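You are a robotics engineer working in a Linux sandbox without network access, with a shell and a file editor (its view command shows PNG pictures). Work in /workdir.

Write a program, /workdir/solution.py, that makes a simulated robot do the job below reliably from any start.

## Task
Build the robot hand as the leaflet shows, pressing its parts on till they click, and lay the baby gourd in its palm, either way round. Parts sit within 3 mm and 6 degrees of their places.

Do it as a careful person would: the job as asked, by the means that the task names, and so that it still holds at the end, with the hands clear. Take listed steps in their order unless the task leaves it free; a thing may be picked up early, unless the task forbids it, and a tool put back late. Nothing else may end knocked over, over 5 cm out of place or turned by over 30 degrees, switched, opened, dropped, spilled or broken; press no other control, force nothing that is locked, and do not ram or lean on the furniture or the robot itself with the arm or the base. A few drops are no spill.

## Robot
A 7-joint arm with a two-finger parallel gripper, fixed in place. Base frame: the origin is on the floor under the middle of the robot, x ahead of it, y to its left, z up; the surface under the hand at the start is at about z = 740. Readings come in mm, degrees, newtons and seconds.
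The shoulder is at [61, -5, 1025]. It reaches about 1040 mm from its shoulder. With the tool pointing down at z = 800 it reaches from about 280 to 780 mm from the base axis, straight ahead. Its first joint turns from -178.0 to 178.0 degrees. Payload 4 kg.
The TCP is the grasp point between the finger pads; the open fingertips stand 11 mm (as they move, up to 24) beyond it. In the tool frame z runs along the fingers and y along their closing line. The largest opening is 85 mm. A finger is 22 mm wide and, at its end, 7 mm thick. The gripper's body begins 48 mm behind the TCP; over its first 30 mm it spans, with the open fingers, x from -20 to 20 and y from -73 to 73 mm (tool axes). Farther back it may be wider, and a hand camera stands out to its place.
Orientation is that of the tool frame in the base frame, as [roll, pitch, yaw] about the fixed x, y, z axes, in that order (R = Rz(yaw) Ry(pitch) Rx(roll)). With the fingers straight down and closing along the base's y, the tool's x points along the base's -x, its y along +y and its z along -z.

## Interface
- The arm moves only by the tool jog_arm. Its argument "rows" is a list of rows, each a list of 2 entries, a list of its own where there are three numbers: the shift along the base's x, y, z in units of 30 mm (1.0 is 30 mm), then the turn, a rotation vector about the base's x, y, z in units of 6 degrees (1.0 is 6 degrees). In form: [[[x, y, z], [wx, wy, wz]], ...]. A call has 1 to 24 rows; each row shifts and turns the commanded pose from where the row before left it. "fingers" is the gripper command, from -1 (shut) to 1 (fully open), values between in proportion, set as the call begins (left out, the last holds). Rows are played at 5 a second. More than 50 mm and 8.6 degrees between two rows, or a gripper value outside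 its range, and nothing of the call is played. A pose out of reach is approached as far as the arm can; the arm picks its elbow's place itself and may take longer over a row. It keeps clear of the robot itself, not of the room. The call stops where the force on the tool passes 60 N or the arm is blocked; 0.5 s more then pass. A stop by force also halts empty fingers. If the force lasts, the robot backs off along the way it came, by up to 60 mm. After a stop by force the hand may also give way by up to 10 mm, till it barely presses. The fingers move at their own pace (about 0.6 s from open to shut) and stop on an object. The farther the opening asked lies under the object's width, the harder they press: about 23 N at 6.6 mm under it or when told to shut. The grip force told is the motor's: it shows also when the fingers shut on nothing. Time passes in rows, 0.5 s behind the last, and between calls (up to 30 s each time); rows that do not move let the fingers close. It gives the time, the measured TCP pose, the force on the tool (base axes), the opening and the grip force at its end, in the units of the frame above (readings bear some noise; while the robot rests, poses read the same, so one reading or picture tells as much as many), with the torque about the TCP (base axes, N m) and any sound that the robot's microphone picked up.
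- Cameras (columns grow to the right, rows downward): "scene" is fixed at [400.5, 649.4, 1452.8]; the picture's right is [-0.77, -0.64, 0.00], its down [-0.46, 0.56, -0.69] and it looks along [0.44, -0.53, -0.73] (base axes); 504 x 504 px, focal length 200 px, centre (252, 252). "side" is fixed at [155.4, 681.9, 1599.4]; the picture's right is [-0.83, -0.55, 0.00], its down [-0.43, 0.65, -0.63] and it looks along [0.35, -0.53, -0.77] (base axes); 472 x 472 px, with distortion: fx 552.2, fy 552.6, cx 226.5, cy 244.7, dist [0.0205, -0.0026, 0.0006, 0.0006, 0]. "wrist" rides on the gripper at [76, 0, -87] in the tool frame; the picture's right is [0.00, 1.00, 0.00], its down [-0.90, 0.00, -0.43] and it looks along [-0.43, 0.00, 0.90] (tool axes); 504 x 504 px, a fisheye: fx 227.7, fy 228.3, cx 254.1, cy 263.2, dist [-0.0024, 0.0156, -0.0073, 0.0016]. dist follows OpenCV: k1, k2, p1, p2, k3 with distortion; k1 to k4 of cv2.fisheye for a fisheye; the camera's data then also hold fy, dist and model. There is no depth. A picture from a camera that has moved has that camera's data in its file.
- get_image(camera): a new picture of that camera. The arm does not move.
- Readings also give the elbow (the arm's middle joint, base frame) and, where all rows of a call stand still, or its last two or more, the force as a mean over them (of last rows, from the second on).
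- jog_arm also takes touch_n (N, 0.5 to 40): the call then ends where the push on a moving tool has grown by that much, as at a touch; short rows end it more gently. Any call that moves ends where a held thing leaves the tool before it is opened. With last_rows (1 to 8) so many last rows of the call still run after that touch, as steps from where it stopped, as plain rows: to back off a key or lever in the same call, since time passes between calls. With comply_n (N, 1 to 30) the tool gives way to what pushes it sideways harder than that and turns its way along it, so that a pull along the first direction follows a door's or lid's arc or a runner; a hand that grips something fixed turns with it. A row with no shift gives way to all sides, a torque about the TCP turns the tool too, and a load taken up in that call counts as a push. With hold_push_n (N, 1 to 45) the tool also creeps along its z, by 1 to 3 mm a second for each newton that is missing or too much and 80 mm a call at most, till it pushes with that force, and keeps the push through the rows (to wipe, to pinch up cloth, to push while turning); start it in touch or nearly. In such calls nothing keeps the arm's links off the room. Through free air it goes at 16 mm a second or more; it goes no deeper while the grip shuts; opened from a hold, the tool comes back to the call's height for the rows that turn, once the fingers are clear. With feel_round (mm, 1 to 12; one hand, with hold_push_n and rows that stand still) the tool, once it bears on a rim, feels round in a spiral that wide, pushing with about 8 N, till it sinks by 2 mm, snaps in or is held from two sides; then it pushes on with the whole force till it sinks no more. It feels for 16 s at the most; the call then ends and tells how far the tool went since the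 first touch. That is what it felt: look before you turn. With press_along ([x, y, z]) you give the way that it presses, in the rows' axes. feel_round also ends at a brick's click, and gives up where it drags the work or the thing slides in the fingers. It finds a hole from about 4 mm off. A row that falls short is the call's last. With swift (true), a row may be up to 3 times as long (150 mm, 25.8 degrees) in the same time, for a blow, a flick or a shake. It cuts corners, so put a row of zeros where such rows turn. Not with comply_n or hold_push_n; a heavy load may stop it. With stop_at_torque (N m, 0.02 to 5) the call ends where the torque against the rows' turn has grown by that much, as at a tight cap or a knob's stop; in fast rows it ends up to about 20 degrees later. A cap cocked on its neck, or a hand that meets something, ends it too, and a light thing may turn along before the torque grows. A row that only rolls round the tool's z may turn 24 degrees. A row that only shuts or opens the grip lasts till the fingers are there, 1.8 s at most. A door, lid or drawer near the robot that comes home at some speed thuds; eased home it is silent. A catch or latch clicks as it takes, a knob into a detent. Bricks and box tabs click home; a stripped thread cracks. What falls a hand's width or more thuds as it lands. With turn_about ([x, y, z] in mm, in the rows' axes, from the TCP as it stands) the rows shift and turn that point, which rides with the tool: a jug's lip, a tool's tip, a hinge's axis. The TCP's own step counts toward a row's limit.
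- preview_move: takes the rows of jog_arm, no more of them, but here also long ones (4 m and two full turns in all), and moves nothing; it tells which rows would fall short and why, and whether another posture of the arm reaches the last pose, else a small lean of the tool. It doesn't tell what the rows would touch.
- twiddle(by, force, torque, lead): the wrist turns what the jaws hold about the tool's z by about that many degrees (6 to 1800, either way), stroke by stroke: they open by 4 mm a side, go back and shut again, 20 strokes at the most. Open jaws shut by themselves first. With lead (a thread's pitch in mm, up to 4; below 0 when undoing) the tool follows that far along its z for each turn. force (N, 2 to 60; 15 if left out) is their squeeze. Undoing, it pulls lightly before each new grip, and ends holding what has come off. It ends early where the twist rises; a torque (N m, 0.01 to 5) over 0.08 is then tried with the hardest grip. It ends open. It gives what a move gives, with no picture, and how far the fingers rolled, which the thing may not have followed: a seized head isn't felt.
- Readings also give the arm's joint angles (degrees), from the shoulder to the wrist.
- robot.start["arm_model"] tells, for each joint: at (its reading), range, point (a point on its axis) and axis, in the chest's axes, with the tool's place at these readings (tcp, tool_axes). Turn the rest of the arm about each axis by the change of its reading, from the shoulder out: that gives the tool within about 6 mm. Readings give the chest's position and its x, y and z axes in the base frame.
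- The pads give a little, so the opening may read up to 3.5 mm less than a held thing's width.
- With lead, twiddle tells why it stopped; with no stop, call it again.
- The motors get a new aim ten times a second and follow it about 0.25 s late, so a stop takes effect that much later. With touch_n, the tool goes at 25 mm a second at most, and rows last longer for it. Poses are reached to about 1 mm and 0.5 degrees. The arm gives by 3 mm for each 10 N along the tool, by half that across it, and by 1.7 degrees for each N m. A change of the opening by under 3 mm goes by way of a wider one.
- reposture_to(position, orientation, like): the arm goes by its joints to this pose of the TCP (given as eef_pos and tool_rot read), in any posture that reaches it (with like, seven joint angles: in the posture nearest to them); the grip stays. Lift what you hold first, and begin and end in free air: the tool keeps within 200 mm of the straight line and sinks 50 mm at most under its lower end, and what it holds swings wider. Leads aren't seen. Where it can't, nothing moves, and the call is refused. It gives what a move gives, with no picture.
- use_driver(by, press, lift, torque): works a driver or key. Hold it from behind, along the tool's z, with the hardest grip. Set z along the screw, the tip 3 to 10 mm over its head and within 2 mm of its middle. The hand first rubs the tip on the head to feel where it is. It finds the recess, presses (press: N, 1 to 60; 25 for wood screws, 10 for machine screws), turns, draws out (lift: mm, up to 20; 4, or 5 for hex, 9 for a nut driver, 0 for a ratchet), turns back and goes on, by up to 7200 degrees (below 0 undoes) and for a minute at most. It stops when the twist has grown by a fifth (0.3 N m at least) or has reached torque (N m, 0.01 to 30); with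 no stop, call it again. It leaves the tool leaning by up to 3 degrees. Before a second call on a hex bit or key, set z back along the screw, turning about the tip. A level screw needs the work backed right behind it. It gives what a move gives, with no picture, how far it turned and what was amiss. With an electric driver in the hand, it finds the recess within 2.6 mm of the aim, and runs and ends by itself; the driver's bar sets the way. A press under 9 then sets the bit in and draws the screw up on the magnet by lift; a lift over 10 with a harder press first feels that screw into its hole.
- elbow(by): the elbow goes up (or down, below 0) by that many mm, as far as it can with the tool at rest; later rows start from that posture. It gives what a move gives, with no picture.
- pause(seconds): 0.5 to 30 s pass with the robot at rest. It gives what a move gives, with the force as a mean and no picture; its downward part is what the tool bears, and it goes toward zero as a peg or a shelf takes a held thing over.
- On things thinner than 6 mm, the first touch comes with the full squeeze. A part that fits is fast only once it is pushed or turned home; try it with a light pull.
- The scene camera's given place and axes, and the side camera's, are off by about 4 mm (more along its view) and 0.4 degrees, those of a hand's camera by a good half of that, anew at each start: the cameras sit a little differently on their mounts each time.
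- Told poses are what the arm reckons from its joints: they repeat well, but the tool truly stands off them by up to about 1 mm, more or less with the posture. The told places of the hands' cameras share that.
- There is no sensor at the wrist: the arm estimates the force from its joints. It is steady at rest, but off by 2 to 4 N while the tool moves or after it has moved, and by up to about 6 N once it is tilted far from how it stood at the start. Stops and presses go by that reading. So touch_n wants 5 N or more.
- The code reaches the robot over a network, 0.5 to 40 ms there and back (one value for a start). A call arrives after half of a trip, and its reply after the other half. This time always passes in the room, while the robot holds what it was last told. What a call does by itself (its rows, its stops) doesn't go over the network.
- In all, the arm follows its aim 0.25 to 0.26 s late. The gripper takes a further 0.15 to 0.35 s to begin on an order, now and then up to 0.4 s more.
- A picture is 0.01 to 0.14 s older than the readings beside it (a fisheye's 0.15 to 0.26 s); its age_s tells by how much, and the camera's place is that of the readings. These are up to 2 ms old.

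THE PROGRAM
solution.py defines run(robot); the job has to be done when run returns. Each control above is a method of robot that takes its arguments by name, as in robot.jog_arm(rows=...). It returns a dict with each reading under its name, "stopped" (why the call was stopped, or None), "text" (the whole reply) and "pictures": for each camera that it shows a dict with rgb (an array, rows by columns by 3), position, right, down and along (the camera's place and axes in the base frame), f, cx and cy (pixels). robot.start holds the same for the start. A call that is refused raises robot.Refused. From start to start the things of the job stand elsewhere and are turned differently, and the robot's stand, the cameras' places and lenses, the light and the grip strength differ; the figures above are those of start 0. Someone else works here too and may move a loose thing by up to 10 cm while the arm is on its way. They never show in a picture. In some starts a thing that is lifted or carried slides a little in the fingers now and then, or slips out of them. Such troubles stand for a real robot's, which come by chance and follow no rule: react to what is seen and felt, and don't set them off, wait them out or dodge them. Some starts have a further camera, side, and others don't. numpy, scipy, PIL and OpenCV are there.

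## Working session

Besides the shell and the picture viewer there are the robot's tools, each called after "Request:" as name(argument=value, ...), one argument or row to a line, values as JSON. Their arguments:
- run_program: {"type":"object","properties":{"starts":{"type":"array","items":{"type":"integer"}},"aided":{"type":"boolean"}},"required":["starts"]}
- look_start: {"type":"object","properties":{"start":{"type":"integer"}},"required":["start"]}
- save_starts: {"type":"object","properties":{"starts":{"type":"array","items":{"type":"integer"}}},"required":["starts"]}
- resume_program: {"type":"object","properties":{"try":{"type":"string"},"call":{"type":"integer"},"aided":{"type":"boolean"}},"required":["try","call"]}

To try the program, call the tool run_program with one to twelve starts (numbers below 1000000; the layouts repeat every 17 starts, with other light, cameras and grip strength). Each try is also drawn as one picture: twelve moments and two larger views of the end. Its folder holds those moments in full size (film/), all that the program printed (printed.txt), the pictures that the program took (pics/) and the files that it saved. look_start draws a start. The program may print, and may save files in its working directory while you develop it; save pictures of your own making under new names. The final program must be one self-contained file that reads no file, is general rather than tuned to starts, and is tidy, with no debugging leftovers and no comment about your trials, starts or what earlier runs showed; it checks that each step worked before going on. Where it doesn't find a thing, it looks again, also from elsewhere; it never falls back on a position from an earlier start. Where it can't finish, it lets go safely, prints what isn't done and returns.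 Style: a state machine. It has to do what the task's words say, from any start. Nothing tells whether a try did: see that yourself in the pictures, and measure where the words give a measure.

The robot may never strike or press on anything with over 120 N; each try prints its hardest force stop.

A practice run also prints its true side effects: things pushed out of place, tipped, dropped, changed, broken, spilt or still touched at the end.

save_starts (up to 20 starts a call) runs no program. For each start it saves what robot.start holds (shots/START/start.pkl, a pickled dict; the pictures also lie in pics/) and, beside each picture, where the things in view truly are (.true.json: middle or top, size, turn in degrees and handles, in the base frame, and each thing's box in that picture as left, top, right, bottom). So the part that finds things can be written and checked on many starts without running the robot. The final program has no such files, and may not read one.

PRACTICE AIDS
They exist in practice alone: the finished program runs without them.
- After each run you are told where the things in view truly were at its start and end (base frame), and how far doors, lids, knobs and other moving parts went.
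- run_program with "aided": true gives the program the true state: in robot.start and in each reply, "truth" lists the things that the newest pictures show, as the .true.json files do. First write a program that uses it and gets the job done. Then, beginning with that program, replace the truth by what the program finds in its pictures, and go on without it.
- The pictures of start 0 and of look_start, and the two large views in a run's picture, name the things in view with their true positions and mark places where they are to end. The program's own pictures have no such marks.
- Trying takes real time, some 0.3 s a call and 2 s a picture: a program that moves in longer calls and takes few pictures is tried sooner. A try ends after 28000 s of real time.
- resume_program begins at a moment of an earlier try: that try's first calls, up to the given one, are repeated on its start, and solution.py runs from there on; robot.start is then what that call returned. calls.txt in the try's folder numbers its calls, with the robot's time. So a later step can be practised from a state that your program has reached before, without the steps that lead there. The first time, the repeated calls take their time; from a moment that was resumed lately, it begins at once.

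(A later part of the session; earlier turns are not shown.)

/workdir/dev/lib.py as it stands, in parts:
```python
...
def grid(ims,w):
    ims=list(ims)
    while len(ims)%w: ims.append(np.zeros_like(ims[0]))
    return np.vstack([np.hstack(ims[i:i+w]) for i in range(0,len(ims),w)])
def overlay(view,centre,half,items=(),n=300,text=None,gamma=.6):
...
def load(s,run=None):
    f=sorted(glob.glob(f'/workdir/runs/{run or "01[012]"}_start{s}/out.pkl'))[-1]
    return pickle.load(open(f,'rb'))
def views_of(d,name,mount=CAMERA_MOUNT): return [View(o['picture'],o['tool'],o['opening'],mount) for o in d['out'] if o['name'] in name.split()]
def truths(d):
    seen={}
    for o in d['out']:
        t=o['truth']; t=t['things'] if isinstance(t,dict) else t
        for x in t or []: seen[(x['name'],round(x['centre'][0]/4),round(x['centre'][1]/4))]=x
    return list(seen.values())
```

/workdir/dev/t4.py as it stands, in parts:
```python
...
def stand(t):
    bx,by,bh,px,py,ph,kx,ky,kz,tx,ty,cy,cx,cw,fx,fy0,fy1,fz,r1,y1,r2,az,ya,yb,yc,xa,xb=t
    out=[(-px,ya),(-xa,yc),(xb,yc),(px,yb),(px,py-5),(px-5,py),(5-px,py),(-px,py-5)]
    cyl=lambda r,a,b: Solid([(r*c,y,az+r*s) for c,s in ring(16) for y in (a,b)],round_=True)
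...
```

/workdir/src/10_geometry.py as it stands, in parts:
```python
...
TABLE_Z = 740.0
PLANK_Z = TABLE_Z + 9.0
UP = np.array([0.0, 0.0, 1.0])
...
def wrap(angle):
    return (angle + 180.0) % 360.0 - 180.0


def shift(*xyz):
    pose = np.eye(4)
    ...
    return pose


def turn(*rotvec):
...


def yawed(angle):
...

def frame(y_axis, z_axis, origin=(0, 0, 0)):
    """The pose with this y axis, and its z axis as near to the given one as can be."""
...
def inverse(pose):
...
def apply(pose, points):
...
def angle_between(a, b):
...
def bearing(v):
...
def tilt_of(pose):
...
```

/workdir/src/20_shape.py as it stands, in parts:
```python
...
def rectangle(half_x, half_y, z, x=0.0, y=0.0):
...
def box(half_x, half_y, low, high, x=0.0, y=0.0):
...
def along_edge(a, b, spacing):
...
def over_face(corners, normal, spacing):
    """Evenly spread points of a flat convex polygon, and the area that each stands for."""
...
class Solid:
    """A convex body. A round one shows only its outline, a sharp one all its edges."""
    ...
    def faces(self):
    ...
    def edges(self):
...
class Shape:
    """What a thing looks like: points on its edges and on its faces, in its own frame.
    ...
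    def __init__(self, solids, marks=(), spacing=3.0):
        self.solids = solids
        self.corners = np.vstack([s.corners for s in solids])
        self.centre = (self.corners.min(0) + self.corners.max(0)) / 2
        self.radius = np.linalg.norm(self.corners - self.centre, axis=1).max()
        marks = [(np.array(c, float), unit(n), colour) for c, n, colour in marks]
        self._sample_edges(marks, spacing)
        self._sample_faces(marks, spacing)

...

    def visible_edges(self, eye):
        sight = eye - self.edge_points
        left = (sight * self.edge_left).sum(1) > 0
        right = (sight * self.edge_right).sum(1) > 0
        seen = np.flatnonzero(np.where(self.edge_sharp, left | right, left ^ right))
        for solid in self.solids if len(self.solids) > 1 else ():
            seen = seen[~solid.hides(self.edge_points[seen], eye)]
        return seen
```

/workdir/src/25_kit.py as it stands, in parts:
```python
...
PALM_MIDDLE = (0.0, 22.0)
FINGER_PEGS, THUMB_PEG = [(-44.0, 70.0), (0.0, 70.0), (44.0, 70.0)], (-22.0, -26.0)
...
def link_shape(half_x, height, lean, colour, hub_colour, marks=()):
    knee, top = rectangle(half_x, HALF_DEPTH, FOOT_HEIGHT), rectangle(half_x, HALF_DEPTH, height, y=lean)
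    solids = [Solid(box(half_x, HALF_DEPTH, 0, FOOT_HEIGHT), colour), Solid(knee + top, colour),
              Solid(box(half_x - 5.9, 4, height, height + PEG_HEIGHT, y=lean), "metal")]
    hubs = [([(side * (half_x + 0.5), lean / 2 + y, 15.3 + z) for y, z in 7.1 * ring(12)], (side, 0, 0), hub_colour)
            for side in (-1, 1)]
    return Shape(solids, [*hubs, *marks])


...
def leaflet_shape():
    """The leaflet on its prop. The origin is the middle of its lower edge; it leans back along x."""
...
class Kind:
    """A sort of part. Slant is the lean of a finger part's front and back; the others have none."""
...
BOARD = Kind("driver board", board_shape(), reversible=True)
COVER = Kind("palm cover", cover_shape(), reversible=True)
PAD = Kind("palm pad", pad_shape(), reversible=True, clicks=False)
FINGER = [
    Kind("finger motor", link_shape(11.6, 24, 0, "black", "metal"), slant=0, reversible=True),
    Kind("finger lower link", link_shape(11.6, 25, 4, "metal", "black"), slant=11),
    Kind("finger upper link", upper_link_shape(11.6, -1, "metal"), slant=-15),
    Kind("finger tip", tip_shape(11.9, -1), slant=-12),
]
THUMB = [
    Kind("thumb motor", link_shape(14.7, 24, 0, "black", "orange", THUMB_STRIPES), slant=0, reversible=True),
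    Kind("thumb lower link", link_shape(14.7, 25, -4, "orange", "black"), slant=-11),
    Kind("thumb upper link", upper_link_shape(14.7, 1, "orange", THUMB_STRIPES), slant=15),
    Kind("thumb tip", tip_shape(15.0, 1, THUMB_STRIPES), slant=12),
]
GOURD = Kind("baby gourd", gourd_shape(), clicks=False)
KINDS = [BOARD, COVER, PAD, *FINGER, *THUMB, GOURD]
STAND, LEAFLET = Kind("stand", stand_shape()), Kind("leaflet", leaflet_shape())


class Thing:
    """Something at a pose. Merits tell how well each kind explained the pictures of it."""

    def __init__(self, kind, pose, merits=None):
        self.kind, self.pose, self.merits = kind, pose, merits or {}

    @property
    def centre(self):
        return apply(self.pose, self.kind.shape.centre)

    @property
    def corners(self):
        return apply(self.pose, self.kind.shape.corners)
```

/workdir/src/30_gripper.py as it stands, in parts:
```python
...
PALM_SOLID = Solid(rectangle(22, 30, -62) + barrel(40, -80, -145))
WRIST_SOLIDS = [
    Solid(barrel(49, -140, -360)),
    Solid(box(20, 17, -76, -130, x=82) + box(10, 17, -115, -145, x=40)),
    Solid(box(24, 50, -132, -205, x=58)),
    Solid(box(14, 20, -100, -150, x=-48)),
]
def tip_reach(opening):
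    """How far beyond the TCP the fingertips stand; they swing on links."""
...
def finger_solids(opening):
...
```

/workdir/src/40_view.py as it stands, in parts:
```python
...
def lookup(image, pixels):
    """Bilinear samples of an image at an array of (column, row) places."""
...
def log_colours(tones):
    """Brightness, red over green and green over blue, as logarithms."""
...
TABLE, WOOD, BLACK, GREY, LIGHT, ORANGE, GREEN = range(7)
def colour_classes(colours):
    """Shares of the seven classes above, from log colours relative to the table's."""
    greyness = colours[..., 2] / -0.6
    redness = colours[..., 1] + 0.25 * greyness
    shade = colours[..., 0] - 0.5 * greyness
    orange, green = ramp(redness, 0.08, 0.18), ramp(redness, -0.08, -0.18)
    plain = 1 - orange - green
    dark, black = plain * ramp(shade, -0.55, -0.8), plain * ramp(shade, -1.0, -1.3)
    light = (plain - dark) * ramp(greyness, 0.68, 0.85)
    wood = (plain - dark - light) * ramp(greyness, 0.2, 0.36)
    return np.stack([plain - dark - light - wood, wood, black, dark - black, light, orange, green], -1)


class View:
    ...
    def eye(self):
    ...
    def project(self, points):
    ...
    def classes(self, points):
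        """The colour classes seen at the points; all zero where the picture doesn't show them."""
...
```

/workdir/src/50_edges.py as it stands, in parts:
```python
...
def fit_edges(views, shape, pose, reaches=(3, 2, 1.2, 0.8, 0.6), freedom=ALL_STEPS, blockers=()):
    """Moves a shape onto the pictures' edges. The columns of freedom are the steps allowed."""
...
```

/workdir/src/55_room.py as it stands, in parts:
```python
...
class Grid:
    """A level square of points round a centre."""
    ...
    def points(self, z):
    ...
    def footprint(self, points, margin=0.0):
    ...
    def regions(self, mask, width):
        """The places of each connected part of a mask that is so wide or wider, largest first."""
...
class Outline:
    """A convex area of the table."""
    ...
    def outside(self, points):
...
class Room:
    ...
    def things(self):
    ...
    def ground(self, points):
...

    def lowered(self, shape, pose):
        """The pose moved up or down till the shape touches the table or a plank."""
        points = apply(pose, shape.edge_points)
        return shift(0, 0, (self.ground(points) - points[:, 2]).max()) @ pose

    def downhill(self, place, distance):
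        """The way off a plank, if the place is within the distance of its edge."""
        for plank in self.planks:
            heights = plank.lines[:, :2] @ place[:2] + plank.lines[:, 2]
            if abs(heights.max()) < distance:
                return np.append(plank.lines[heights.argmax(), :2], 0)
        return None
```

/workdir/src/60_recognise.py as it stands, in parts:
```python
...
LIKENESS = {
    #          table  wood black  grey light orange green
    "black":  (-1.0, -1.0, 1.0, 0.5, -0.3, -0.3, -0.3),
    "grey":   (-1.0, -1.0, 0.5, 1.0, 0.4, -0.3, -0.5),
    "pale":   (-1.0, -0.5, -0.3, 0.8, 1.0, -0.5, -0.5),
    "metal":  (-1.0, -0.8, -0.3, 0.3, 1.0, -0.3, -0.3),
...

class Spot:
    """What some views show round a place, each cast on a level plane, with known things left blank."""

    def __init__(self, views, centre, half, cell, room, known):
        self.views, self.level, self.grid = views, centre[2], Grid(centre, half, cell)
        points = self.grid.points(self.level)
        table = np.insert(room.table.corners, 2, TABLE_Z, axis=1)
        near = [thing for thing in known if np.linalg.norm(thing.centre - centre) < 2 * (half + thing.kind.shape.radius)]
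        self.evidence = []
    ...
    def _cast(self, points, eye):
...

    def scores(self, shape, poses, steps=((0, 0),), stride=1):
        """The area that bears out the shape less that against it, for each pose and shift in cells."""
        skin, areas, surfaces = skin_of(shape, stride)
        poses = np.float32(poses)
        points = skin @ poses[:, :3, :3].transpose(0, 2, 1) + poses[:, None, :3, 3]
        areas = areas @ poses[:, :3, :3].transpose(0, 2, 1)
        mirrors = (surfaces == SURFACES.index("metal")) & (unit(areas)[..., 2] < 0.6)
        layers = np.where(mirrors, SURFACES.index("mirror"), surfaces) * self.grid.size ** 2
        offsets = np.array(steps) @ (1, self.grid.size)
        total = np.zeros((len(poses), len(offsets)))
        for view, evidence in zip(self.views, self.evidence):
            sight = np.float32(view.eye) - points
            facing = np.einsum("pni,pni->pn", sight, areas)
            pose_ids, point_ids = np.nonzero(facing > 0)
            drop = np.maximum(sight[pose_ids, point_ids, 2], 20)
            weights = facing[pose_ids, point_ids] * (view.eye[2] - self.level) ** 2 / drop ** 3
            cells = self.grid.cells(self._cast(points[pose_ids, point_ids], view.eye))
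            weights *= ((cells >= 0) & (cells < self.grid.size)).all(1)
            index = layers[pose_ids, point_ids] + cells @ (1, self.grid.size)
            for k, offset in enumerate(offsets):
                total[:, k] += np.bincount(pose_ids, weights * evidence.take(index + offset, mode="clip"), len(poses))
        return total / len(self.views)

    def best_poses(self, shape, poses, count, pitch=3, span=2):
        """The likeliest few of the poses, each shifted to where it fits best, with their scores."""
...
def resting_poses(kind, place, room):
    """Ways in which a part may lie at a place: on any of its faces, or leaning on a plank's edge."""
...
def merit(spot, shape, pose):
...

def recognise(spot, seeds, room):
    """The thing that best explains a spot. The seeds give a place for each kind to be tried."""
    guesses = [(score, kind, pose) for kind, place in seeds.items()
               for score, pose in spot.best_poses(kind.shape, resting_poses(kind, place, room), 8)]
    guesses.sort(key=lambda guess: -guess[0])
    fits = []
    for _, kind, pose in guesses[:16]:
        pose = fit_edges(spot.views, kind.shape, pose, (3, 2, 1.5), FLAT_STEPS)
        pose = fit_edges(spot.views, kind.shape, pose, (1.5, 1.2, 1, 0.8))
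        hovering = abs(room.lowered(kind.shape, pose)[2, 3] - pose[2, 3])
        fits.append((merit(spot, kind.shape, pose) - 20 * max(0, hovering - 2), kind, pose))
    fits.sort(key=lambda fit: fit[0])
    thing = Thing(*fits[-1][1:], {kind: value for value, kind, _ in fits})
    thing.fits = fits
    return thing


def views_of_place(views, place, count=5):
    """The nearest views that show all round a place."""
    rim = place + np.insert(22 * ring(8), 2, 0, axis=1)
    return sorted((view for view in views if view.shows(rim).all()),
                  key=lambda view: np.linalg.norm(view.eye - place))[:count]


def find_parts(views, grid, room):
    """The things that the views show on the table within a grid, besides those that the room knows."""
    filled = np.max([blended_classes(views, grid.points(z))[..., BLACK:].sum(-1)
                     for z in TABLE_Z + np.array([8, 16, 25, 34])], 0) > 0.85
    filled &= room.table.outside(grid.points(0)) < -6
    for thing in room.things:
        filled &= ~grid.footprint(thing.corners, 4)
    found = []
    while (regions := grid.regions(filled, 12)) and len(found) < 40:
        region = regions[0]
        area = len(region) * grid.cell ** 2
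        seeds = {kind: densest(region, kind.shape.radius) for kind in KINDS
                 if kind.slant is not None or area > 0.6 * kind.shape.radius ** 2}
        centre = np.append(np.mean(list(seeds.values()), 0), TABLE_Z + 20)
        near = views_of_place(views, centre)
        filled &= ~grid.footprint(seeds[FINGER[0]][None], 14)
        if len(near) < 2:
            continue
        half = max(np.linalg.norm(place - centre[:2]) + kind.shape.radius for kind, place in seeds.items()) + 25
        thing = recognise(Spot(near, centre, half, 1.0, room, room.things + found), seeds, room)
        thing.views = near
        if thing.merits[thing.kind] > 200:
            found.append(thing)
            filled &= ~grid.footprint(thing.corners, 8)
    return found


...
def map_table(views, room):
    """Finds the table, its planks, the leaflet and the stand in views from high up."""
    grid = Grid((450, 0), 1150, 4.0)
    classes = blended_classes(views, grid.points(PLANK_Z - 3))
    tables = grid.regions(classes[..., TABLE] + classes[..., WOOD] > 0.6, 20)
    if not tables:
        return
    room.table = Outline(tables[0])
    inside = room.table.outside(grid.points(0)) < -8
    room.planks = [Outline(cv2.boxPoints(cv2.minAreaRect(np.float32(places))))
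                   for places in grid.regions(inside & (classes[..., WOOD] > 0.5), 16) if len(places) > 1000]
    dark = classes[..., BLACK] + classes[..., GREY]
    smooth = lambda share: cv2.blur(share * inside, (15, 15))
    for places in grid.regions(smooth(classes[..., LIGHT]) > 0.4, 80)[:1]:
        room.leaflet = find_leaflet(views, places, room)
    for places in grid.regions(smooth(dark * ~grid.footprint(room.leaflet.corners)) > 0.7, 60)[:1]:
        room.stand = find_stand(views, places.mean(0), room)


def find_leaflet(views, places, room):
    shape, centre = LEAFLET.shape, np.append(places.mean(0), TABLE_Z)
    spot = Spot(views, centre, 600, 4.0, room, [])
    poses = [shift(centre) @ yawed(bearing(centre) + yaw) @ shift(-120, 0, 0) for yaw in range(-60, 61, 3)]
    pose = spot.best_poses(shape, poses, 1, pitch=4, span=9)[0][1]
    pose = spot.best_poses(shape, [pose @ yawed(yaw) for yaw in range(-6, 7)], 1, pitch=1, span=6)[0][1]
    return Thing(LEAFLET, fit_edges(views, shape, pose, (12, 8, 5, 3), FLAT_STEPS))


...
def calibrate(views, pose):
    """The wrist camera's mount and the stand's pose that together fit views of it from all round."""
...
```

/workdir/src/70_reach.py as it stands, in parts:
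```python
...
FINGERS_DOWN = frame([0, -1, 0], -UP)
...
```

View /workdir/v/a.png

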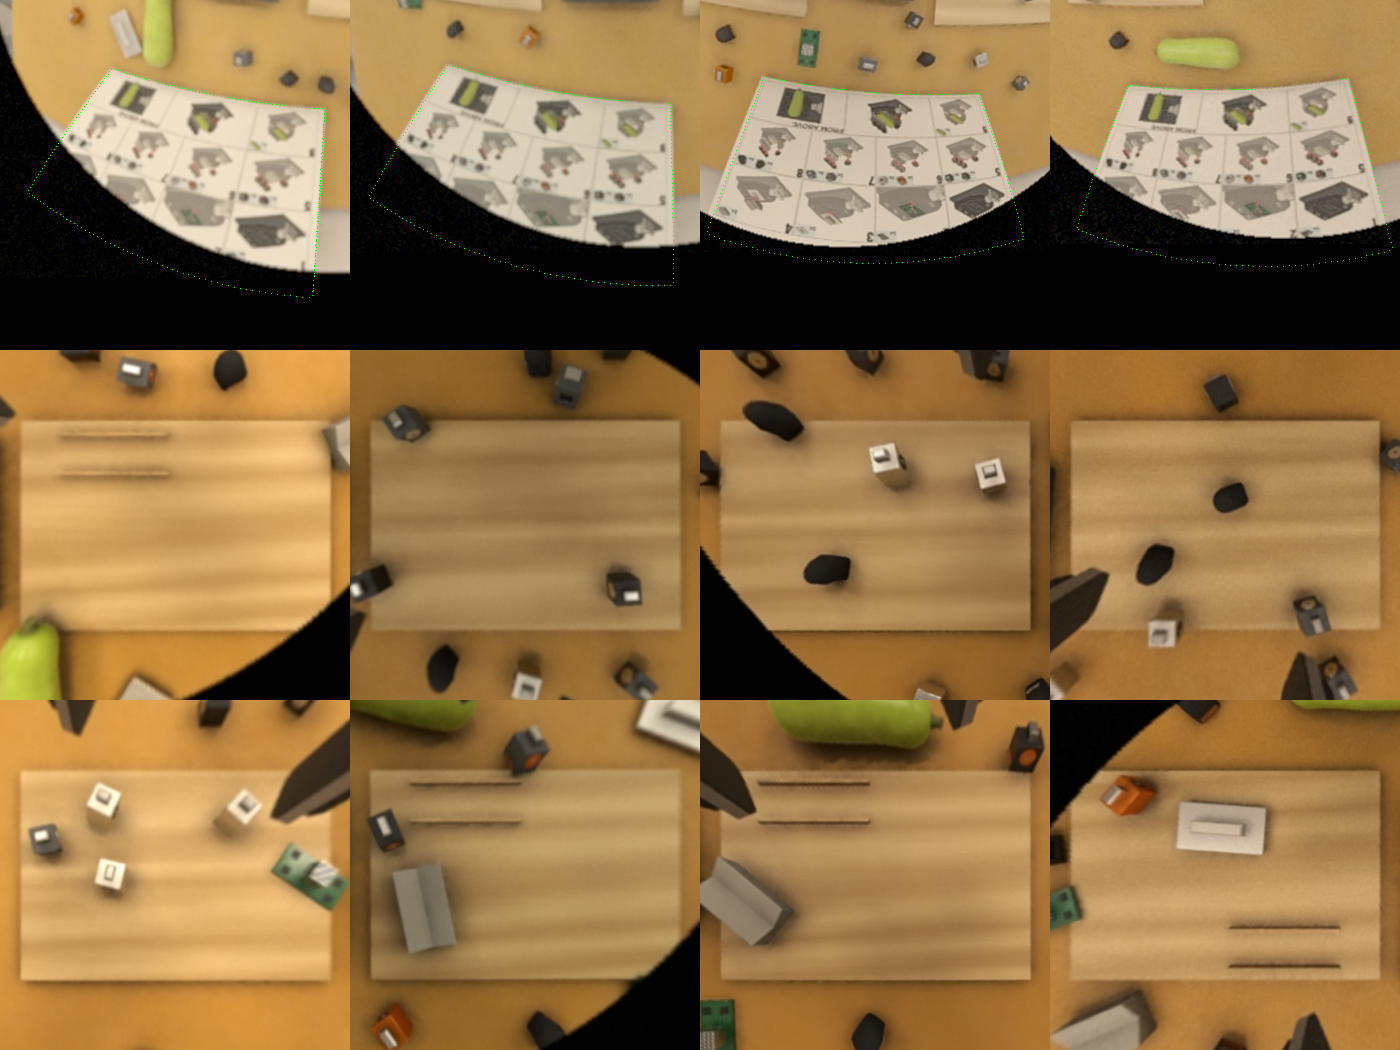

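```bash
cd /workdir && python3 - <<'E'
p='src/25_kit.py'; s=open(p).read()
s=s.replace('''Kind("leaflet", leaflet_shape())
''','''Kind("leaflet", leaflet_shape())
PLANK_TOP = Shape([Solid(box(155, 105, -0.1, 0), "pale")], spacing=12.0)
''')
open(p,'w').write(s)
p='src/60_recognise.py'; s=open(p).read()
s=s.replace('''    room.planks = [Outline(cv2.boxPoints(cv2.minAreaRect(np.float32(places))))
                   for places in grid.regions(inside & (classes[..., WOOD] > 0.5), 16) if len(places) > 1000]''','''    room.planks = [find_plank(views, places) for places in grid.regions(inside & (classes[..., WOOD] > 0.5), 16)
                   if len(places) > 1000]''')
s=s.replace('''def find_leaflet(''','''def find_plank(views, places):
    centre, (width, height), angle = cv2.minAreaRect(np.float32(places))
    pose = shift(centre, PLANK_Z) @ yawed(angle + 90 * (height > width))
    pose = fit_edges(views, PLANK_TOP, pose, (16, 12, 8, 5, 3, 3), FLAT_STEPS)
    return Outline(apply(pose, PLANK_TOP.corners)[:, :2])


def find_leaflet(''')
open(p,'w').write(s)
E
cat > dev/t11.py <<'E'
exec(open('/workdir/dev/lib.py').read())
from collections import Counter
ims=[]
sn=lambda k:''.join(w[0] for w in k.name.split()[:2])
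for s in map(int,sys.argv[1:]):
    d=load(s); room=Room(); vs=views_of(d,'over'); map_table(vs,room)
    M,T=calibrate(views_of(d,'stand'),room.stand.pose); map_table(views_of(d,'over',M),room); room.stand.pose=T
    sv=views_of(d,'over survey stand',M); t0=time.time()
    F=find_parts(sv,Grid((450,0),900,4.),room); dt=time.time()-t0
    want=Counter({k:3 if k in FINGER else 1 for k in KINDS}); got=Counter(f.kind for f in F)
    print(s,len(F),'missing',[k.name for k in (want-got).elements()],'extra',[k.name for k in (got-want).elements()],round(dt,1),'min merit',int(min(f.merits[f.kind] for f in F)))
    bad=[f for f in F if (got-want)[f.kind] and f.kind not in FINGER]; E=[]
    for t in truths(d)[1:]:
        f=min(F,key=lambda f:np.linalg.norm(f.centre-t['centre'])); e=np.linalg.norm(f.centre-t['centre']); dy=wrap(bearing(f.pose[:3,0])-t['yaw'])
        if f.kind.reversible: dy=wrap(2*dy)/2
        dtilt=tilt_of(f.pose)-t['tilt'] if f.kind is not GOURD else 0
        if t['tilt']==90: dy=0
        if f.kind.name!=t['name'] or e>4 or abs(dy)>6 or abs(dtilt)>6:
            print('   ',t['name'],t['centre'],t['tilt'],'->',f.kind.name,round(e,1),round(dy),round(dtilt),[(sn(k),int(m)) for m,k,_ in f.fits[::-1][:5]]); bad.append(f)
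        else: E.append((e,abs(dy),abs(dtilt)))
    print('    err',np.mean(E,0),np.max(E,0),[(sn(f.kind),round(tilt_of(f.pose))) for f in F if f.kind in THUMB])
    for f in bad: ims+=[overlay(v,f.centre,f.kind.shape.radius*1.5,[(f.kind.shape,f.pose)],n=160,text=f'{s} {sn(f.kind)}') for v in (f.views*2)[:3]]
if ims: cv2.imwrite('v/a.png',grid(ims[:72],9))
E
python3 dev/t11.py 1 3 4 5 6 7 8 9 10 11 12 13 16
```

```text
1 20 missing [] extra [] 12.3 min merit 549
    baby gourd [548.0, -216.0, 772.0] 3 -> baby gourd 4.5 0 0 [('bg', 7889), ('bg', 7113), ('bg', 1708), ('bg', 1609), ('bg', 1536)]
    err [1.1  0.69 1.18] [1.98 3.07 3.01] [('tu', 1), ('tm', 0), ('tt', 2), ('tl', 0)]
3 20 missing [] extra [] 63.9 min merit 473
    err [1.41 0.32 1.11] [3.59 1.03 2.4 ] [('tu', 1), ('tm', 1), ('tt', 3), ('tl', 98)]
4 20 missing ['finger motor', 'thumb tip'] extra ['finger upper link', 'finger tip'] 32.0 min merit 696
    baby gourd [448.0, -316.0, 772.0] 3 -> baby gourd 4.1 0 0 [('bg', 8475), ('bg', 7913), ('bg', 2743), ('bg', 2496), ('bg', 2231)]
    finger motor [358.0, 310.0, 756.0] 0 -> finger upper link 1.2 2 9 [('fu', 736), ('fu', 731), ('fm', 690), ('fu', 564), ('fu', 544)]
    err [0.87 0.49 1.36] [1.36 1.44 3.24] [('tm', 0), ('tu', 1), ('tl', 1)]
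5 24 missing [] extra ['finger lower link', 'finger lower link', 'palm pad', 'palm pad'] 30.0 min merit 238
    baby gourd [681.0, 274.0, 767.0] 3 -> baby gourd 5.3 0 0 [('bg', 7614), ('bg', 6870), ('bg', 1778), ('bg', 1300), ('bg', 1190)]
    err [0.87 0.48 1.03] [1.32 1.9  2.33] [('tu', 1), ('tm', 0), ('tt', 3), ('tl', 98)]
6 20 missing [] extra [] 35.5 min merit 758
    baby gourd [502.0, -120.0, 772.0] 3 -> baby gourd 4.9 1 0 [('bg', 8411), ('bg', 7593), ('bg', 1590), ('bg', 1581), ('bg', 1503)]
    err [0.9  0.66 1.4 ] [1.39 2.08 2.75] [('tt', 83), ('tu', 1), ('tm', 2), ('tl', 2)]
7 20 missing [] extra [] 12.8 min merit 392
    err [1.6  0.47 1.11] [2.9  1.16 4.08] [('tu', 1), ('tm', 1), ('tt', 1), ('tl', 1)]
8 19 missing ['thumb lower link'] extra [] 33.8 min merit 806
    baby gourd [435.0, -353.0, 772.0] 3 -> baby gourd 4.4 1 0 [('bg', 8186), ('bg', 7411), ('bg', 1477), ('db', 1329), ('bg', 1158)]
    err [0.73 0.75 1.32] [1.41 2.78 4.36] [('tu', 2), ('tm', 4), ('tt', 3)]
9 20 missing [] extra [] 18.9 min merit 640
    baby gourd [548.0, -266.0, 772.0] 3 -> baby gourd 4.6 0 0 [('bg', 8127), ('bg', 7355), ('bg', 1497), ('db', 1346), ('db', 1032)]
    err [1.24 0.62 1.4 ] [2.09 2.13 4.07] [('tm', 2), ('tu', 1), ('tt', 1), ('tl', 2)]
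10 20 missing [] extra [] 17.0 min merit 222
    err [1.42 1.06 1.26] [3.77 4.03 3.18] [('tu', 20), ('tm', 2), ('tt', 3), ('tl', 1)]
11 20 missing [] extra [] 32.5 min merit 789
    baby gourd [683.0, -119.0, 763.0] 2 -> baby gourd 4.1 1 0 [('bg', 7057), ('bg', 6319), ('bg', 2220), ('bg', 2117), ('db', 905)]
    err [0.61 0.47 1.15] [1.36 1.55 2.45] [('tu', 1), ('tt', 3), ('tm', 2), ('tl', 1)]
12 19 missing ['finger motor', 'thumb lower link'] extra ['finger upper link'] 37.5 min merit 760
    finger motor [-61.0, 557.0, 756.0] 0 -> finger upper link 1.8 2 4 [('fu', 930), ('fu', 900), ('fm', 847), ('fu', 797), ('fu', 794)]
    err [1.33 0.89 1.36] [3.89 5.13 3.21] [('tm', 21), ('tu', 0), ('tt', 1)]
13 20 missing ['thumb motor'] extra ['thumb upper link'] 29.2 min merit 847
    baby gourd [378.0, -626.0, 763.0] 2 -> baby gourd 4.2 0 0 [('bg', 8678), ('bg', 7801), ('bg', 1928), ('bg', 1861), ('bg', 1474)]
    err [1.07 0.59 1.29] [3.09 1.33 2.62] [('tu', 81), ('tu', 1), ('tt', 5), ('tl', 0)]
16 19 missing ['thumb lower link'] extra [] 29.8 min merit 907
    baby gourd [448.0, 34.0, 772.0] 3 -> baby gourd 4.6 0 0 [('bg', 8723), ('bg', 7661), ('db', 1287), ('db', 1085), ('db', 1027)]
    err [1.49 0.53 0.9 ] [2.32 1.38 3.06] [('tu', 0), ('tm', 1), ('tt', 0)]
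```

View /workdir/v/a.png

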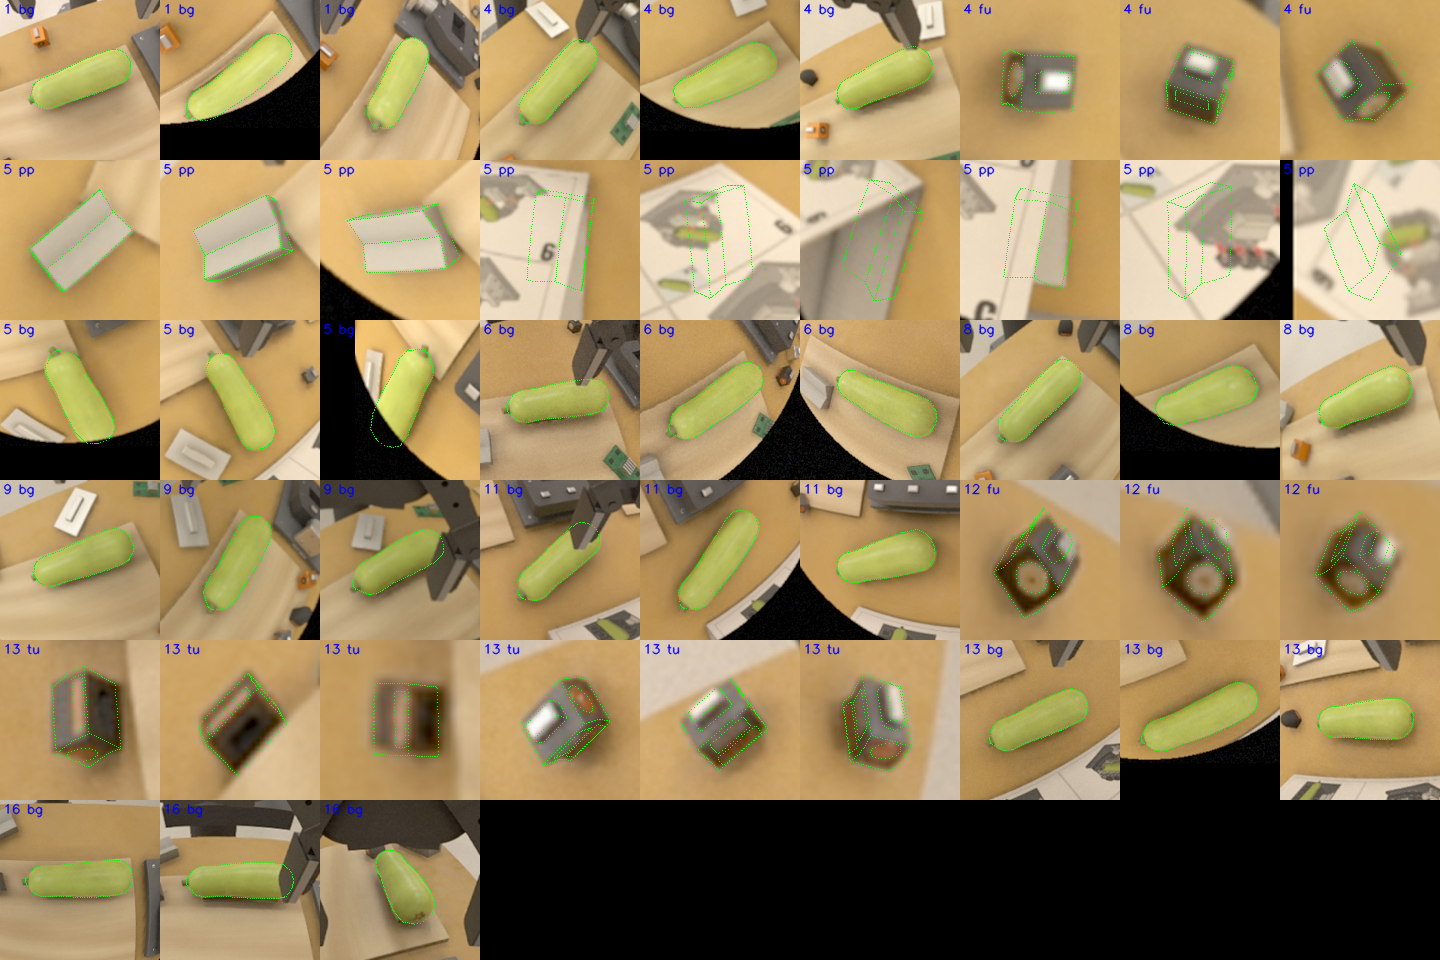

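```bash
cd /workdir && python3 - <<'E'
p='src/25_kit.py'; s=open(p).read()
s=s.replace('''    return Shape(solids, [*hubs, *marks])''','''    socket = (rectangle(half_x - 5.1, 4.8, -0.1), -UP, "black")
    return Shape(solids, [*hubs, socket, *marks])''')
open(p,'w').write(s)
p='src/60_recognise.py'; s=open(p).read()
a=s.index('class Spot:'); b=s.index('    def scores(')
s=s[:a]+'''def cast(points, eye, level):
    """Where the sight lines through the points meet a level plane."""
    return eye + (points - eye) * (eye[2] - level) / np.maximum(eye[2] - points[..., 2:], 20)


def unexplained(view, grid, level, room, known):
    """The colour classes on a level plane; blank where known things show, or the floor."""
    telling = grid.footprint(cast(np.insert(room.table.corners, 2, TABLE_Z, axis=1), view.eye, level))
    for thing in known:
        telling &= ~grid.footprint(cast(thing.corners, view.eye, level), 15 if thing.kind is LEAFLET else 1.5)
    return view.classes(grid.points(level)) * telling[..., None]


class Spot:
    """What some views show round a place, besides the known things."""

    def __init__(self, views, centre, half, cell, room, known):
        self.views, self.level, self.grid = views, centre[2], Grid(centre, half, cell)
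        likeness = np.float32(list(LIKENESS.values()))
        self.evidence = [(likeness @ unexplained(view, self.grid, self.level, room, known).reshape(-1, 7).T).ravel()
                         for view in views]

'''+s[b:]
s=s.replace('self._cast(points[pose_ids, point_ids], view.eye)','cast(points[pose_ids, point_ids], view.eye, self.level)')
a=s.index('def recognise('); b=s.index('def views_of_place')
s=s[:a]+'''def settle_fit(views, kind, guess, room):
    """Fits a part from a guess. Gives its pose, and a penalty if it could hardly rest like that."""
    shape = kind.shape
    flat = fit_edges(views, shape, guess, (3, 2, 1.5), FLAT_STEPS)
    free = fit_edges(views, shape, flat, (1.5, 1.2, 1, 0.8))
    if kind is not GOURD and tilt_of(free) < 30 and room.is_even(apply(free, shape.edge_points)):
        upright = room.lowered(shape, frame(free[:3, 1] * (1, 1, 0), UP, apply(free, shape.centre)) @ shift(-shape.centre))
        return fit_edges(views, shape, upright, (1.5, 1, 0.8), FLAT_STEPS), 0.0
    hovering = abs(room.lowered(shape, free)[2, 3] - free[2, 3])
    return free, 20 * max(0, hovering - 2) + 5 * max(0, angle_between(free[2, :3], guess[2, :3]) - 7)


def recognise(spot, seeds, room):
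    """The thing that best explains a spot. The seeds give a place for each kind to be tried."""
    guesses = [(score, kind, pose) for kind, place in seeds.items()
               for score, pose in spot.best_poses(kind.shape, resting_poses(kind, place, room), 8)]
    guesses.sort(key=lambda guess: -guess[0])
    fits = []
    for _, kind, guess in guesses[:20]:
        pose, penalty = settle_fit(spot.views, kind, guess, room)
        fits.append((merit(spot, kind.shape, pose) - penalty, kind, pose))
    fits.sort(key=lambda fit: fit[0])
    thing = Thing(*fits[-1][1:], {kind: value for value, kind, _ in fits})
    thing.fits = fits
    return thing


'''+s[b:]
a=s.index('def find_parts('); b=s.index('    found = []\n    while')
s=s[:a]+'''def filled_cells(views, grid, room):
    """The cells of a grid in which nearly all views agree that something unknown stands."""
    filled = np.zeros((grid.size, grid.size), bool)
    for level in TABLE_Z + np.array([8, 16, 25, 34]):
        seen = foreign = 0
        for view in views:
            classes = unexplained(view, grid, level, room, room.things)
            nearness = (300 / np.linalg.norm(grid.points(level) - view.eye, axis=-1)) ** 2
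            seen, foreign = seen + classes.sum(-1) * nearness, foreign + classes[..., BLACK:].sum(-1) * nearness
        filled |= foreign > 0.7 * seen + 0.15
    for thing in room.things:
        filled &= ~grid.footprint(thing.corners, 4)
    return filled & (room.table.outside(grid.points(0)) < -6)


def find_parts(views, grid, room):
    """The things that the views show on the table within a grid, besides those that the room knows."""
    filled = filled_cells(views, grid, room)
'''+s[b:]
open(p,'w').write(s)
p='src/55_room.py'; s=open(p).read()
s=s.replace('''    def lowered(''','''    def is_even(self, points):
        return np.ptp(self.ground(points)) == 0

    def lowered(''')
open(p,'w').write(s)
E
sed -i 's/e>4 or/e>4+3*(f.kind is GOURD) or/' dev/t11.py
cat > dev/t12.py <<'E'
exec(open('/workdir/dev/lib.py').read())
ims=[]
PAL=np.array([(30,110,170),(130,190,220),(0,0,0),(110,110,110),(255,255,255),(0,0,255),(0,255,0)],float)
for s,c in ((8,(460,-495,770)),(12,(690,390,760)),(16,(430,-150,770))):
    d=load(s); vs=views_of_place(views_of(d,'over survey stand'),np.array(c,float),4); g=Grid(c,40,.5).points(c[2])
    for v in vs:
        ims+=[lookup(v.rgb[...,::-1].copy(),v.project(g)),(v.classes(g)@PAL).astype(np.uint8)]
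        f=(log_colours(lookup(v.tones,v.project(g)))-v.table_colour).reshape(-1,3); f=f[f[:,1]>.08]
        if len(f): print(s,*np.percentile(f,[10,50,90],axis=0).T)
cv2.imwrite('v/a.png',grid(ims,8))
E
python3 dev/t12.py
```

```text
8 [-0.5  -0.36 -0.18] [0.13 0.26 0.32] [-0.07  0.25  0.55]
8 [-0.65  0.06  0.28] [0.11 0.2  0.31] [-0.1   0.16  0.37]
8 [-0.73 -0.56 -0.34] [0.15 0.32 0.44] [-0.1   0.44  0.89]
8 [-0.75 -0.58 -0.34] [0.15 0.33 0.45] [-0.1   0.46  1.  ]
12 [-0.82 -0.55 -0.38] [0.13 0.29 0.38] [0.08 0.45 0.67]
12 [-1.08 -0.63 -0.35] [0.13 0.31 0.55] [0.07 0.46 0.74]
12 [-0.88 -0.68 -0.28] [0.14 0.34 0.54] [0.11 0.52 1.08]
12 [-0.97 -0.74 -0.42] [0.14 0.33 0.59] [0.11 0.4  0.91]
16 [-0.71 -0.46 -0.29] [0.15 0.31 0.46] [-0.01  0.46  0.9 ]
16 [-1.03 -0.25  0.16] [0.12 0.26 0.43] [-0.    0.34  0.56]
16 [-0.9  -0.29 -0.17] [0.13 0.26 0.39] [-0.05  0.29  0.5 ]
16 [-0.78 -0.6  -0.41] [0.14 0.31 0.43] [-0.14  0.38  0.96]
```

View /workdir/v/a.png

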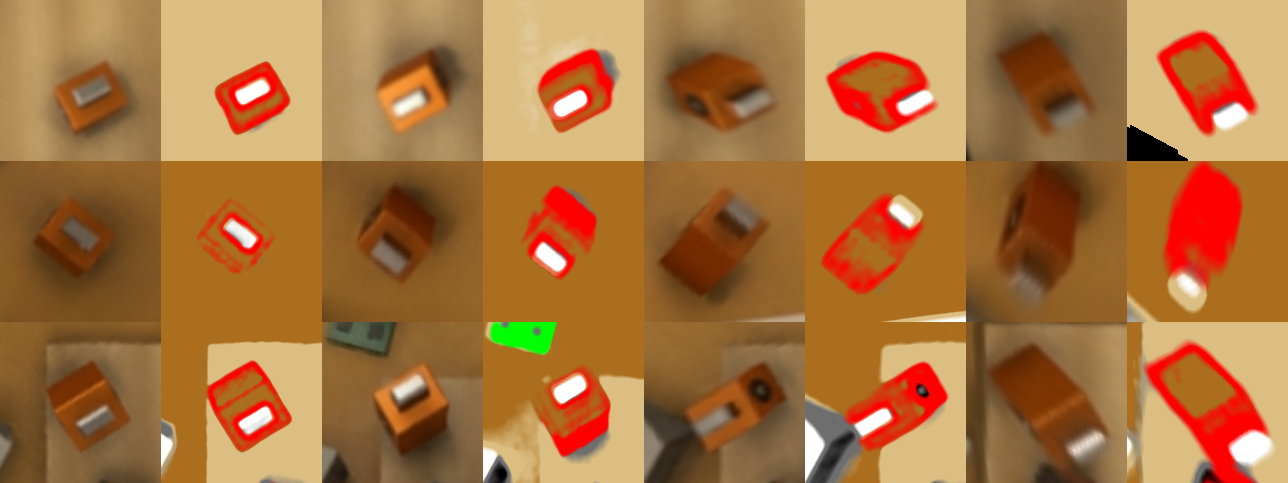

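```bash
cd /workdir && python3 - <<'E'
p='src/40_view.py'; s=open(p).read()
s=s.replace('''    greyness = colours[..., 2] / -0.6
''','''    greyness = np.maximum(colours[..., 2] / -0.6, 0)
''')
open(p,'w').write(s)
E
sed -i "s#cv2.imwrite('v/a.png'#cv2.imwrite(f'v/f{sys.argv[1]}.png'#" dev/t11.py; export OMP_NUM_THREADS=1 OPENBLAS_NUM_THREADS=1; (python3 dev/t11.py 1 3 4 5 6 7 > /tmp/o1 2>&1 & python3 dev/t11.py 8 9 10 11 12 13 16 > /tmp/o2 2>&1; wait; cat /tmp/o1 /tmp/o2)
```

```text
1 20 missing [] extra [] 17.6 min merit 801
    err [1.2  0.63 0.22] [4.07 3.09 1.41] [('tl', 0), ('tu', 0), ('tm', 0), ('tt', 0)]
3 20 missing [] extra [] 18.2 min merit 744
    err [1.38 0.32 0.4 ] [3.73 1.04 2.07] [('tl', 0), ('tu', 0), ('tm', 0), ('tt', 0)]
4 20 missing [] extra [] 17.4 min merit 641
    finger lower link [634.0, 195.0, 761.0] 23 -> finger lower link 2.3 179 -11 [('fl', 641), ('fl', 524), ('fl', 504), ('fl', 418), ('fl', 392)]
    err [1.12 0.39 0.09] [4.14 1.46 1.24] [('tl', 0), ('tm', 0), ('tu', 0), ('tt', 0)]
5 20 missing [] extra [] 22.2 min merit 801
    err [1.09 0.42 0.1 ] [5.39 1.85 0.96] [('tl', 0), ('tu', 0), ('tm', 0), ('tt', 0)]
6 20 missing [] extra [] 17.7 min merit 755
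    err [1.11 0.57 0.35] [5.03 2.17 2.51] [('tt', 83), ('tm', 0), ('tu', 0), ('tl', 0)]
7 20 missing [] extra [] 23.4 min merit 821
    err [1.6  0.61 0.29] [2.91 2.09 2.03] [('tl', 0), ('tu', 1), ('tm', 0), ('tt', 0)]
8 20 missing ['finger motor'] extra ['finger upper link'] 18.4 min merit 786
    finger motor [393.0, 42.0, 752.0] 90 -> finger upper link 1.1 0 -6 [('fu', 788), ('fm', 723), ('fm', 689), ('fu', 685), ('fm', 679)]
    err [0.91 0.92 0.02] [4.43 3.08 0.26] [('tm', 0), ('tl', 0), ('tu', 0), ('tt', 0)]
9 20 missing [] extra [] 18.2 min merit 644
    err [1.44 0.78 0.07] [4.67 2.74 0.92] [('tl', 2), ('tu', 0), ('tt', 1), ('tm', 0)]
10 20 missing [] extra [] 17.8 min merit 694
    err [1.42 1.13 0.36] [3.8  3.91 1.6 ] [('tm', 0), ('tu', 20), ('tl', 0), ('tt', 0)]
11 20 missing [] extra [] 17.9 min merit 878
    err [0.86 0.44 0.39] [4.12 1.55 2.39] [('tu', 1), ('tl', 1), ('tt', 0), ('tm', 0)]
12 20 missing ['finger motor'] extra ['finger upper link'] 19.2 min merit 766
    finger motor [-61.0, 557.0, 756.0] 0 -> finger upper link 1.5 1 0 [('fu', 894), ('fm', 846), ('fu', 756), ('fu', 751), ('fu', 743)]
    finger motor [-18.0, 678.0, 760.0] 31 -> finger motor 1.3 17 -4 [('fm', 898), ('fm', 877), ('ft', 795), ('fm', 774), ('fm', 773)]
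    err [1.13 0.93 0.12] [3.8  5.21 1.44] [('tl', 0), ('tm', 21), ('tt', 0), ('tu', 0)]
13 20 missing ['thumb motor'] extra ['thumb upper link'] 20.0 min merit 834
    driver board [0.0, -688.0, 754.0] 8 -> driver board 4.2 1 4 [('db', 1076), ('fl', 525), ('fl', 403), ('fl', 396), ('fl', 385)]
    err [1.14 1.02 0.38] [4.43 4.84 3.03] [('tu', 0), ('tu', 82), ('tl', 0), ('tt', 0)]
16 20 missing [] extra [] 21.2 min merit 904
    err [1.63 0.5  0.07] [4.42 1.38 1.11] [('tu', 0), ('tm', 0), ('tl', 0), ('tt', 0)]
```

```bash
cd /workdir && python3 - <<'E'
p='src/30_gripper.py'; s=open(p).read()
s=s.rstrip()+'''


def outer_points(solids, spacing):
    return np.vstack([points for solid in solids for points in (
        solid.corners, *(along_edge(a, b, spacing)[0] for a, b, _, _ in solid.edges()),
        *(over_face(corners, normal, spacing)[0] for corners, normal in solid.faces()))])


BODY_POINTS = outer_points([PALM_SOLID, *WRIST_SOLIDS], 22.0)


@lru_cache(maxsize=None)
def gripper_points(opening):
    solids = finger_solids(opening)
    return np.vstack([outer_points(solids[:2], 6.0), outer_points(solids[2:], 12.0), BODY_POINTS])


'''
open(p,'w').write(s)
p='src/20_shape.py'; s=open(p).read()
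s=s.replace('''        self.radius = np''','''        self.half_size = np.ptp(self.corners, axis=0) / 2
        self.radius = np''')
s=s.replace('''    def visible_edges(''','''    def distance(self, points, limit):
        """About how near the nearest of the points comes, up to a limit."""
        near = points[(abs(points - self.centre) < self.half_size + limit).all(1)]
        return min(limit, *(solid.outside(near).min() for solid in self.solids)) if len(near) else limit

    def visible_edges(''')
open(p,'w').write(s)
p='src/55_room.py'; s=open(p).read()
s=s.replace('''    def downhill(''','''    def height_over_ground(self, points):
        low = points[points[:, 2] < points[:, 2].min() + PLANK_Z - TABLE_Z]
        return min([low[:, 2].min() - TABLE_Z]
                   + [np.maximum(low[:, 2] - PLANK_Z, plank.outside(low)).min() for plank in self.planks])

    def clearance(self, points, besides=None, limit=25.0):
        """How near the points come to the things, up to a limit."""
        low, high = points.min(0), points.max(0)
        for thing in self.things:
            shape, centre = thing.kind.shape, thing.centre
            if thing is not besides and np.linalg.norm(centre - np.clip(centre, low, high)) < shape.radius + limit:
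                limit = shape.distance(apply(inverse(thing.pose), points), limit)
        return limit

    def downhill(''')
open(p,'w').write(s)
p='src/25_kit.py'; s=open(p).read()
s=s.replace('''class Thing:''','''def assembly_order():
    """The leaflet's steps: each kind with its seat in the stand's frame."""
    steps = [(BOARD, shift(PALM_MIDDLE, 30.5)), (COVER, shift(PALM_MIDDLE, 48)), (PAD, shift(PALM_MIDDLE, 56))]
    for finger, thumb, outward, z in zip(FINGER, THUMB, (0, 0, 4, -1), (52, 76, 101, 124)):
        steps += [(thumb, shift(THUMB_PEG[0], THUMB_PEG[1] - outward, z))]
        steps += [(finger, shift(x, y + outward, z)) for x, y in FINGER_PEGS]
    return steps + [(GOURD, shift(PALM_MIDDLE, 96))]


class Thing:''')
open(p,'w').write(s)
E
cat > dev/t13.py <<'E'
exec(open('/workdir/dev/lib.py').read())
room=Room(); room.stand=Thing(STAND,np.eye(4)); steps=assembly_order(); room.mounted=[Thing(k,p) for k,p in steps[:-1]]
seat=steps[-1][1]; R=[]; print(len(gripper_points(48)))
for flip in (0,180):
  gs=apply(seat@yawed(flip),GOURD.shape.skin)
  gc={dy:min(room.clearance(gs+(0,dy,z),room.mounted[2]) for z in range(10,80,8)) for dy in (-4,-2,0)}
  print(flip,gc,room.clearance(gs), 'axial',min(room.clearance(gs+(x,0,10)) for x in range(0,130,10)))
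  w=47 if flip==0 else 52
  for x in (0,10,16,22,30):
    for roll in (-30,0,10,20,25,30):
      for pitch in (-20,0,15,30,45):
        for depth in (8,):
          for cam in (0,180):
            T=seat@shift(x,0,0)@turn(roll,0,0)@turn(0,pitch,0)@yawed(cam)@FINGERS_DOWN@shift(0,0,depth-tip_reach(w))
            P=apply(T,gripper_points(w)); c0=room.clearance(P,room.mounted[2])
            if c0<0: continue
            cp=min(PAD.shape.distance(apply(inverse(steps[2][1])@T,gripper_points(o)),20) for o in (w,w+6)); c1=room.clearance(apply(T,gripper_points(w+6)),room.mounted[2])
            cv=max((min(gc[dy],*(room.clearance(P+(0,dy,z)) for z in range(10,80,10))),dy) for dy in gc)
            R.append((round(min(c0,c1),1),flip,x,roll,pitch,depth,cam,'shut',round(c0,1),'pad',round(cp,1),'vertical',round(cv[0],1),cv[1]))
for x in (0,10,16,22,30):
    for r in sorted([r for r in R if r[2]==x],reverse=True)[:9]: print(*r)
E
time python3 dev/t13.py
```

```text
1476
0 {-4: np.float64(2.212331540374521), -2: np.float64(4.063833714638932), 0: np.float64(5.980469591958469)} -0.8438822350170536 axial 8.449638625442265
180 {-4: np.float64(4.4964182755895195), -2: np.float64(6.345295477785378), 0: np.float64(5.984447482579533)} -0.8438822350170536 axial 8.449638625442269
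1.9 0 0 30 30 8 180 shut 2.6 pad -4.3 vertical 1.4 -4
1.9 0 0 30 30 8 0 shut 2.6 pad -4.3 vertical 1.4 -4
1.1 180 0 30 30 8 180 shut 1.8 pad -3.5 vertical 0.1 -4
1.1 180 0 30 30 8 0 shut 1.8 pad -3.5 vertical 0.1 -4
4.4 0 10 30 15 8 180 shut 4.8 pad -3.1 vertical 2.7 -2
4.4 0 10 30 15 8 0 shut 4.8 pad -3.1 vertical 2.7 -2
3.3 180 10 30 15 8 180 shut 4.2 pad -2.3 vertical 2.7 -4
3.3 180 10 30 15 8 0 shut 4.2 pad -2.3 vertical 2.7 -4
1.3 0 10 25 15 8 180 shut 1.3 pad -1.9 vertical 3.7 -2
1.3 0 10 25 15 8 0 shut 1.3 pad -1.9 vertical 3.7 -2
1.0 180 10 25 15 8 180 shut 1.1 pad -1.5 vertical 3.4 -4
1.0 180 10 25 15 8 0 shut 1.1 pad -1.5 vertical 3.4 -4
3.5 180 16 30 0 8 180 shut 3.5 pad -0.7 vertical 3.4 -4
3.5 180 16 30 0 8 0 shut 3.5 pad -0.7 vertical 3.4 -4
3.5 0 16 30 0 8 180 shut 3.5 pad -1.5 vertical 3.5 -2
3.5 0 16 30 0 8 0 shut 3.5 pad -1.5 vertical 3.5 -2
1.4 0 16 30 15 8 180 shut 2.3 pad -3.1 vertical 2.7 0
1.4 0 16 30 15 8 0 shut 2.3 pad -3.1 vertical 2.7 0
0.2 180 16 30 15 8 180 shut 1.0 pad -2.3 vertical 2.7 -4
0.2 180 16 30 15 8 0 shut 1.0 pad -2.3 vertical 2.7 -4
-0.7 0 16 25 0 8 180 shut 0.3 pad -0.5 vertical 3.0 -2
6.2 0 22 30 0 8 180 shut 6.9 pad -1.5 vertical 4.1 0
6.2 0 22 30 0 8 0 shut 6.9 pad -1.5 vertical 4.1 0
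5.3 180 22 30 0 8 180 shut 5.6 pad -0.7 vertical 4.3 -4
5.3 180 22 30 0 8 0 shut 5.6 pad -0.7 vertical 4.3 -4
1.4 0 22 25 0 8 180 shut 2.1 pad -0.5 vertical 4.1 -2
1.4 0 22 25 0 8 0 shut 2.1 pad -0.5 vertical 4.1 -2
1.0 0 22 30 15 8 180 shut 1.9 pad -3.1 vertical 3.4 0
1.0 0 22 30 15 8 0 shut 1.9 pad -3.1 vertical 3.4 0
0.8 180 22 25 0 8 180 shut 0.8 pad 0.2 vertical 4.5 -4
4.9 0 30 30 0 8 180 shut 5.9 pad -1.5 vertical 3.6 -2
4.9 0 30 30 0 8 0 shut 5.9 pad -1.5 vertical 3.6 -2
3.5 180 30 30 0 8 180 shut 4.4 pad -0.7 vertical 3.2 -4
3.5 180 30 30 0 8 0 shut 4.4 pad -0.7 vertical 3.2 -4
2.7 0 30 30 30 8 180 shut 3.5 pad -3.4 vertical 2.2 -4
2.7 0 30 30 30 8 0 shut 3.5 pad -3.4 vertical 2.2 -4
2.4 0 30 30 15 8 180 shut 3.4 pad -2.0 vertical 2.7 -2
2.4 0 30 30 15 8 0 shut 3.4 pad -2.0 vertical 2.7 -2
1.6 0 30 30 45 8 180 shut 2.6 pad -4.9 vertical 1.8 -4
real	0m5.355s
user	0m3.637s
sys	0m0.158s
```

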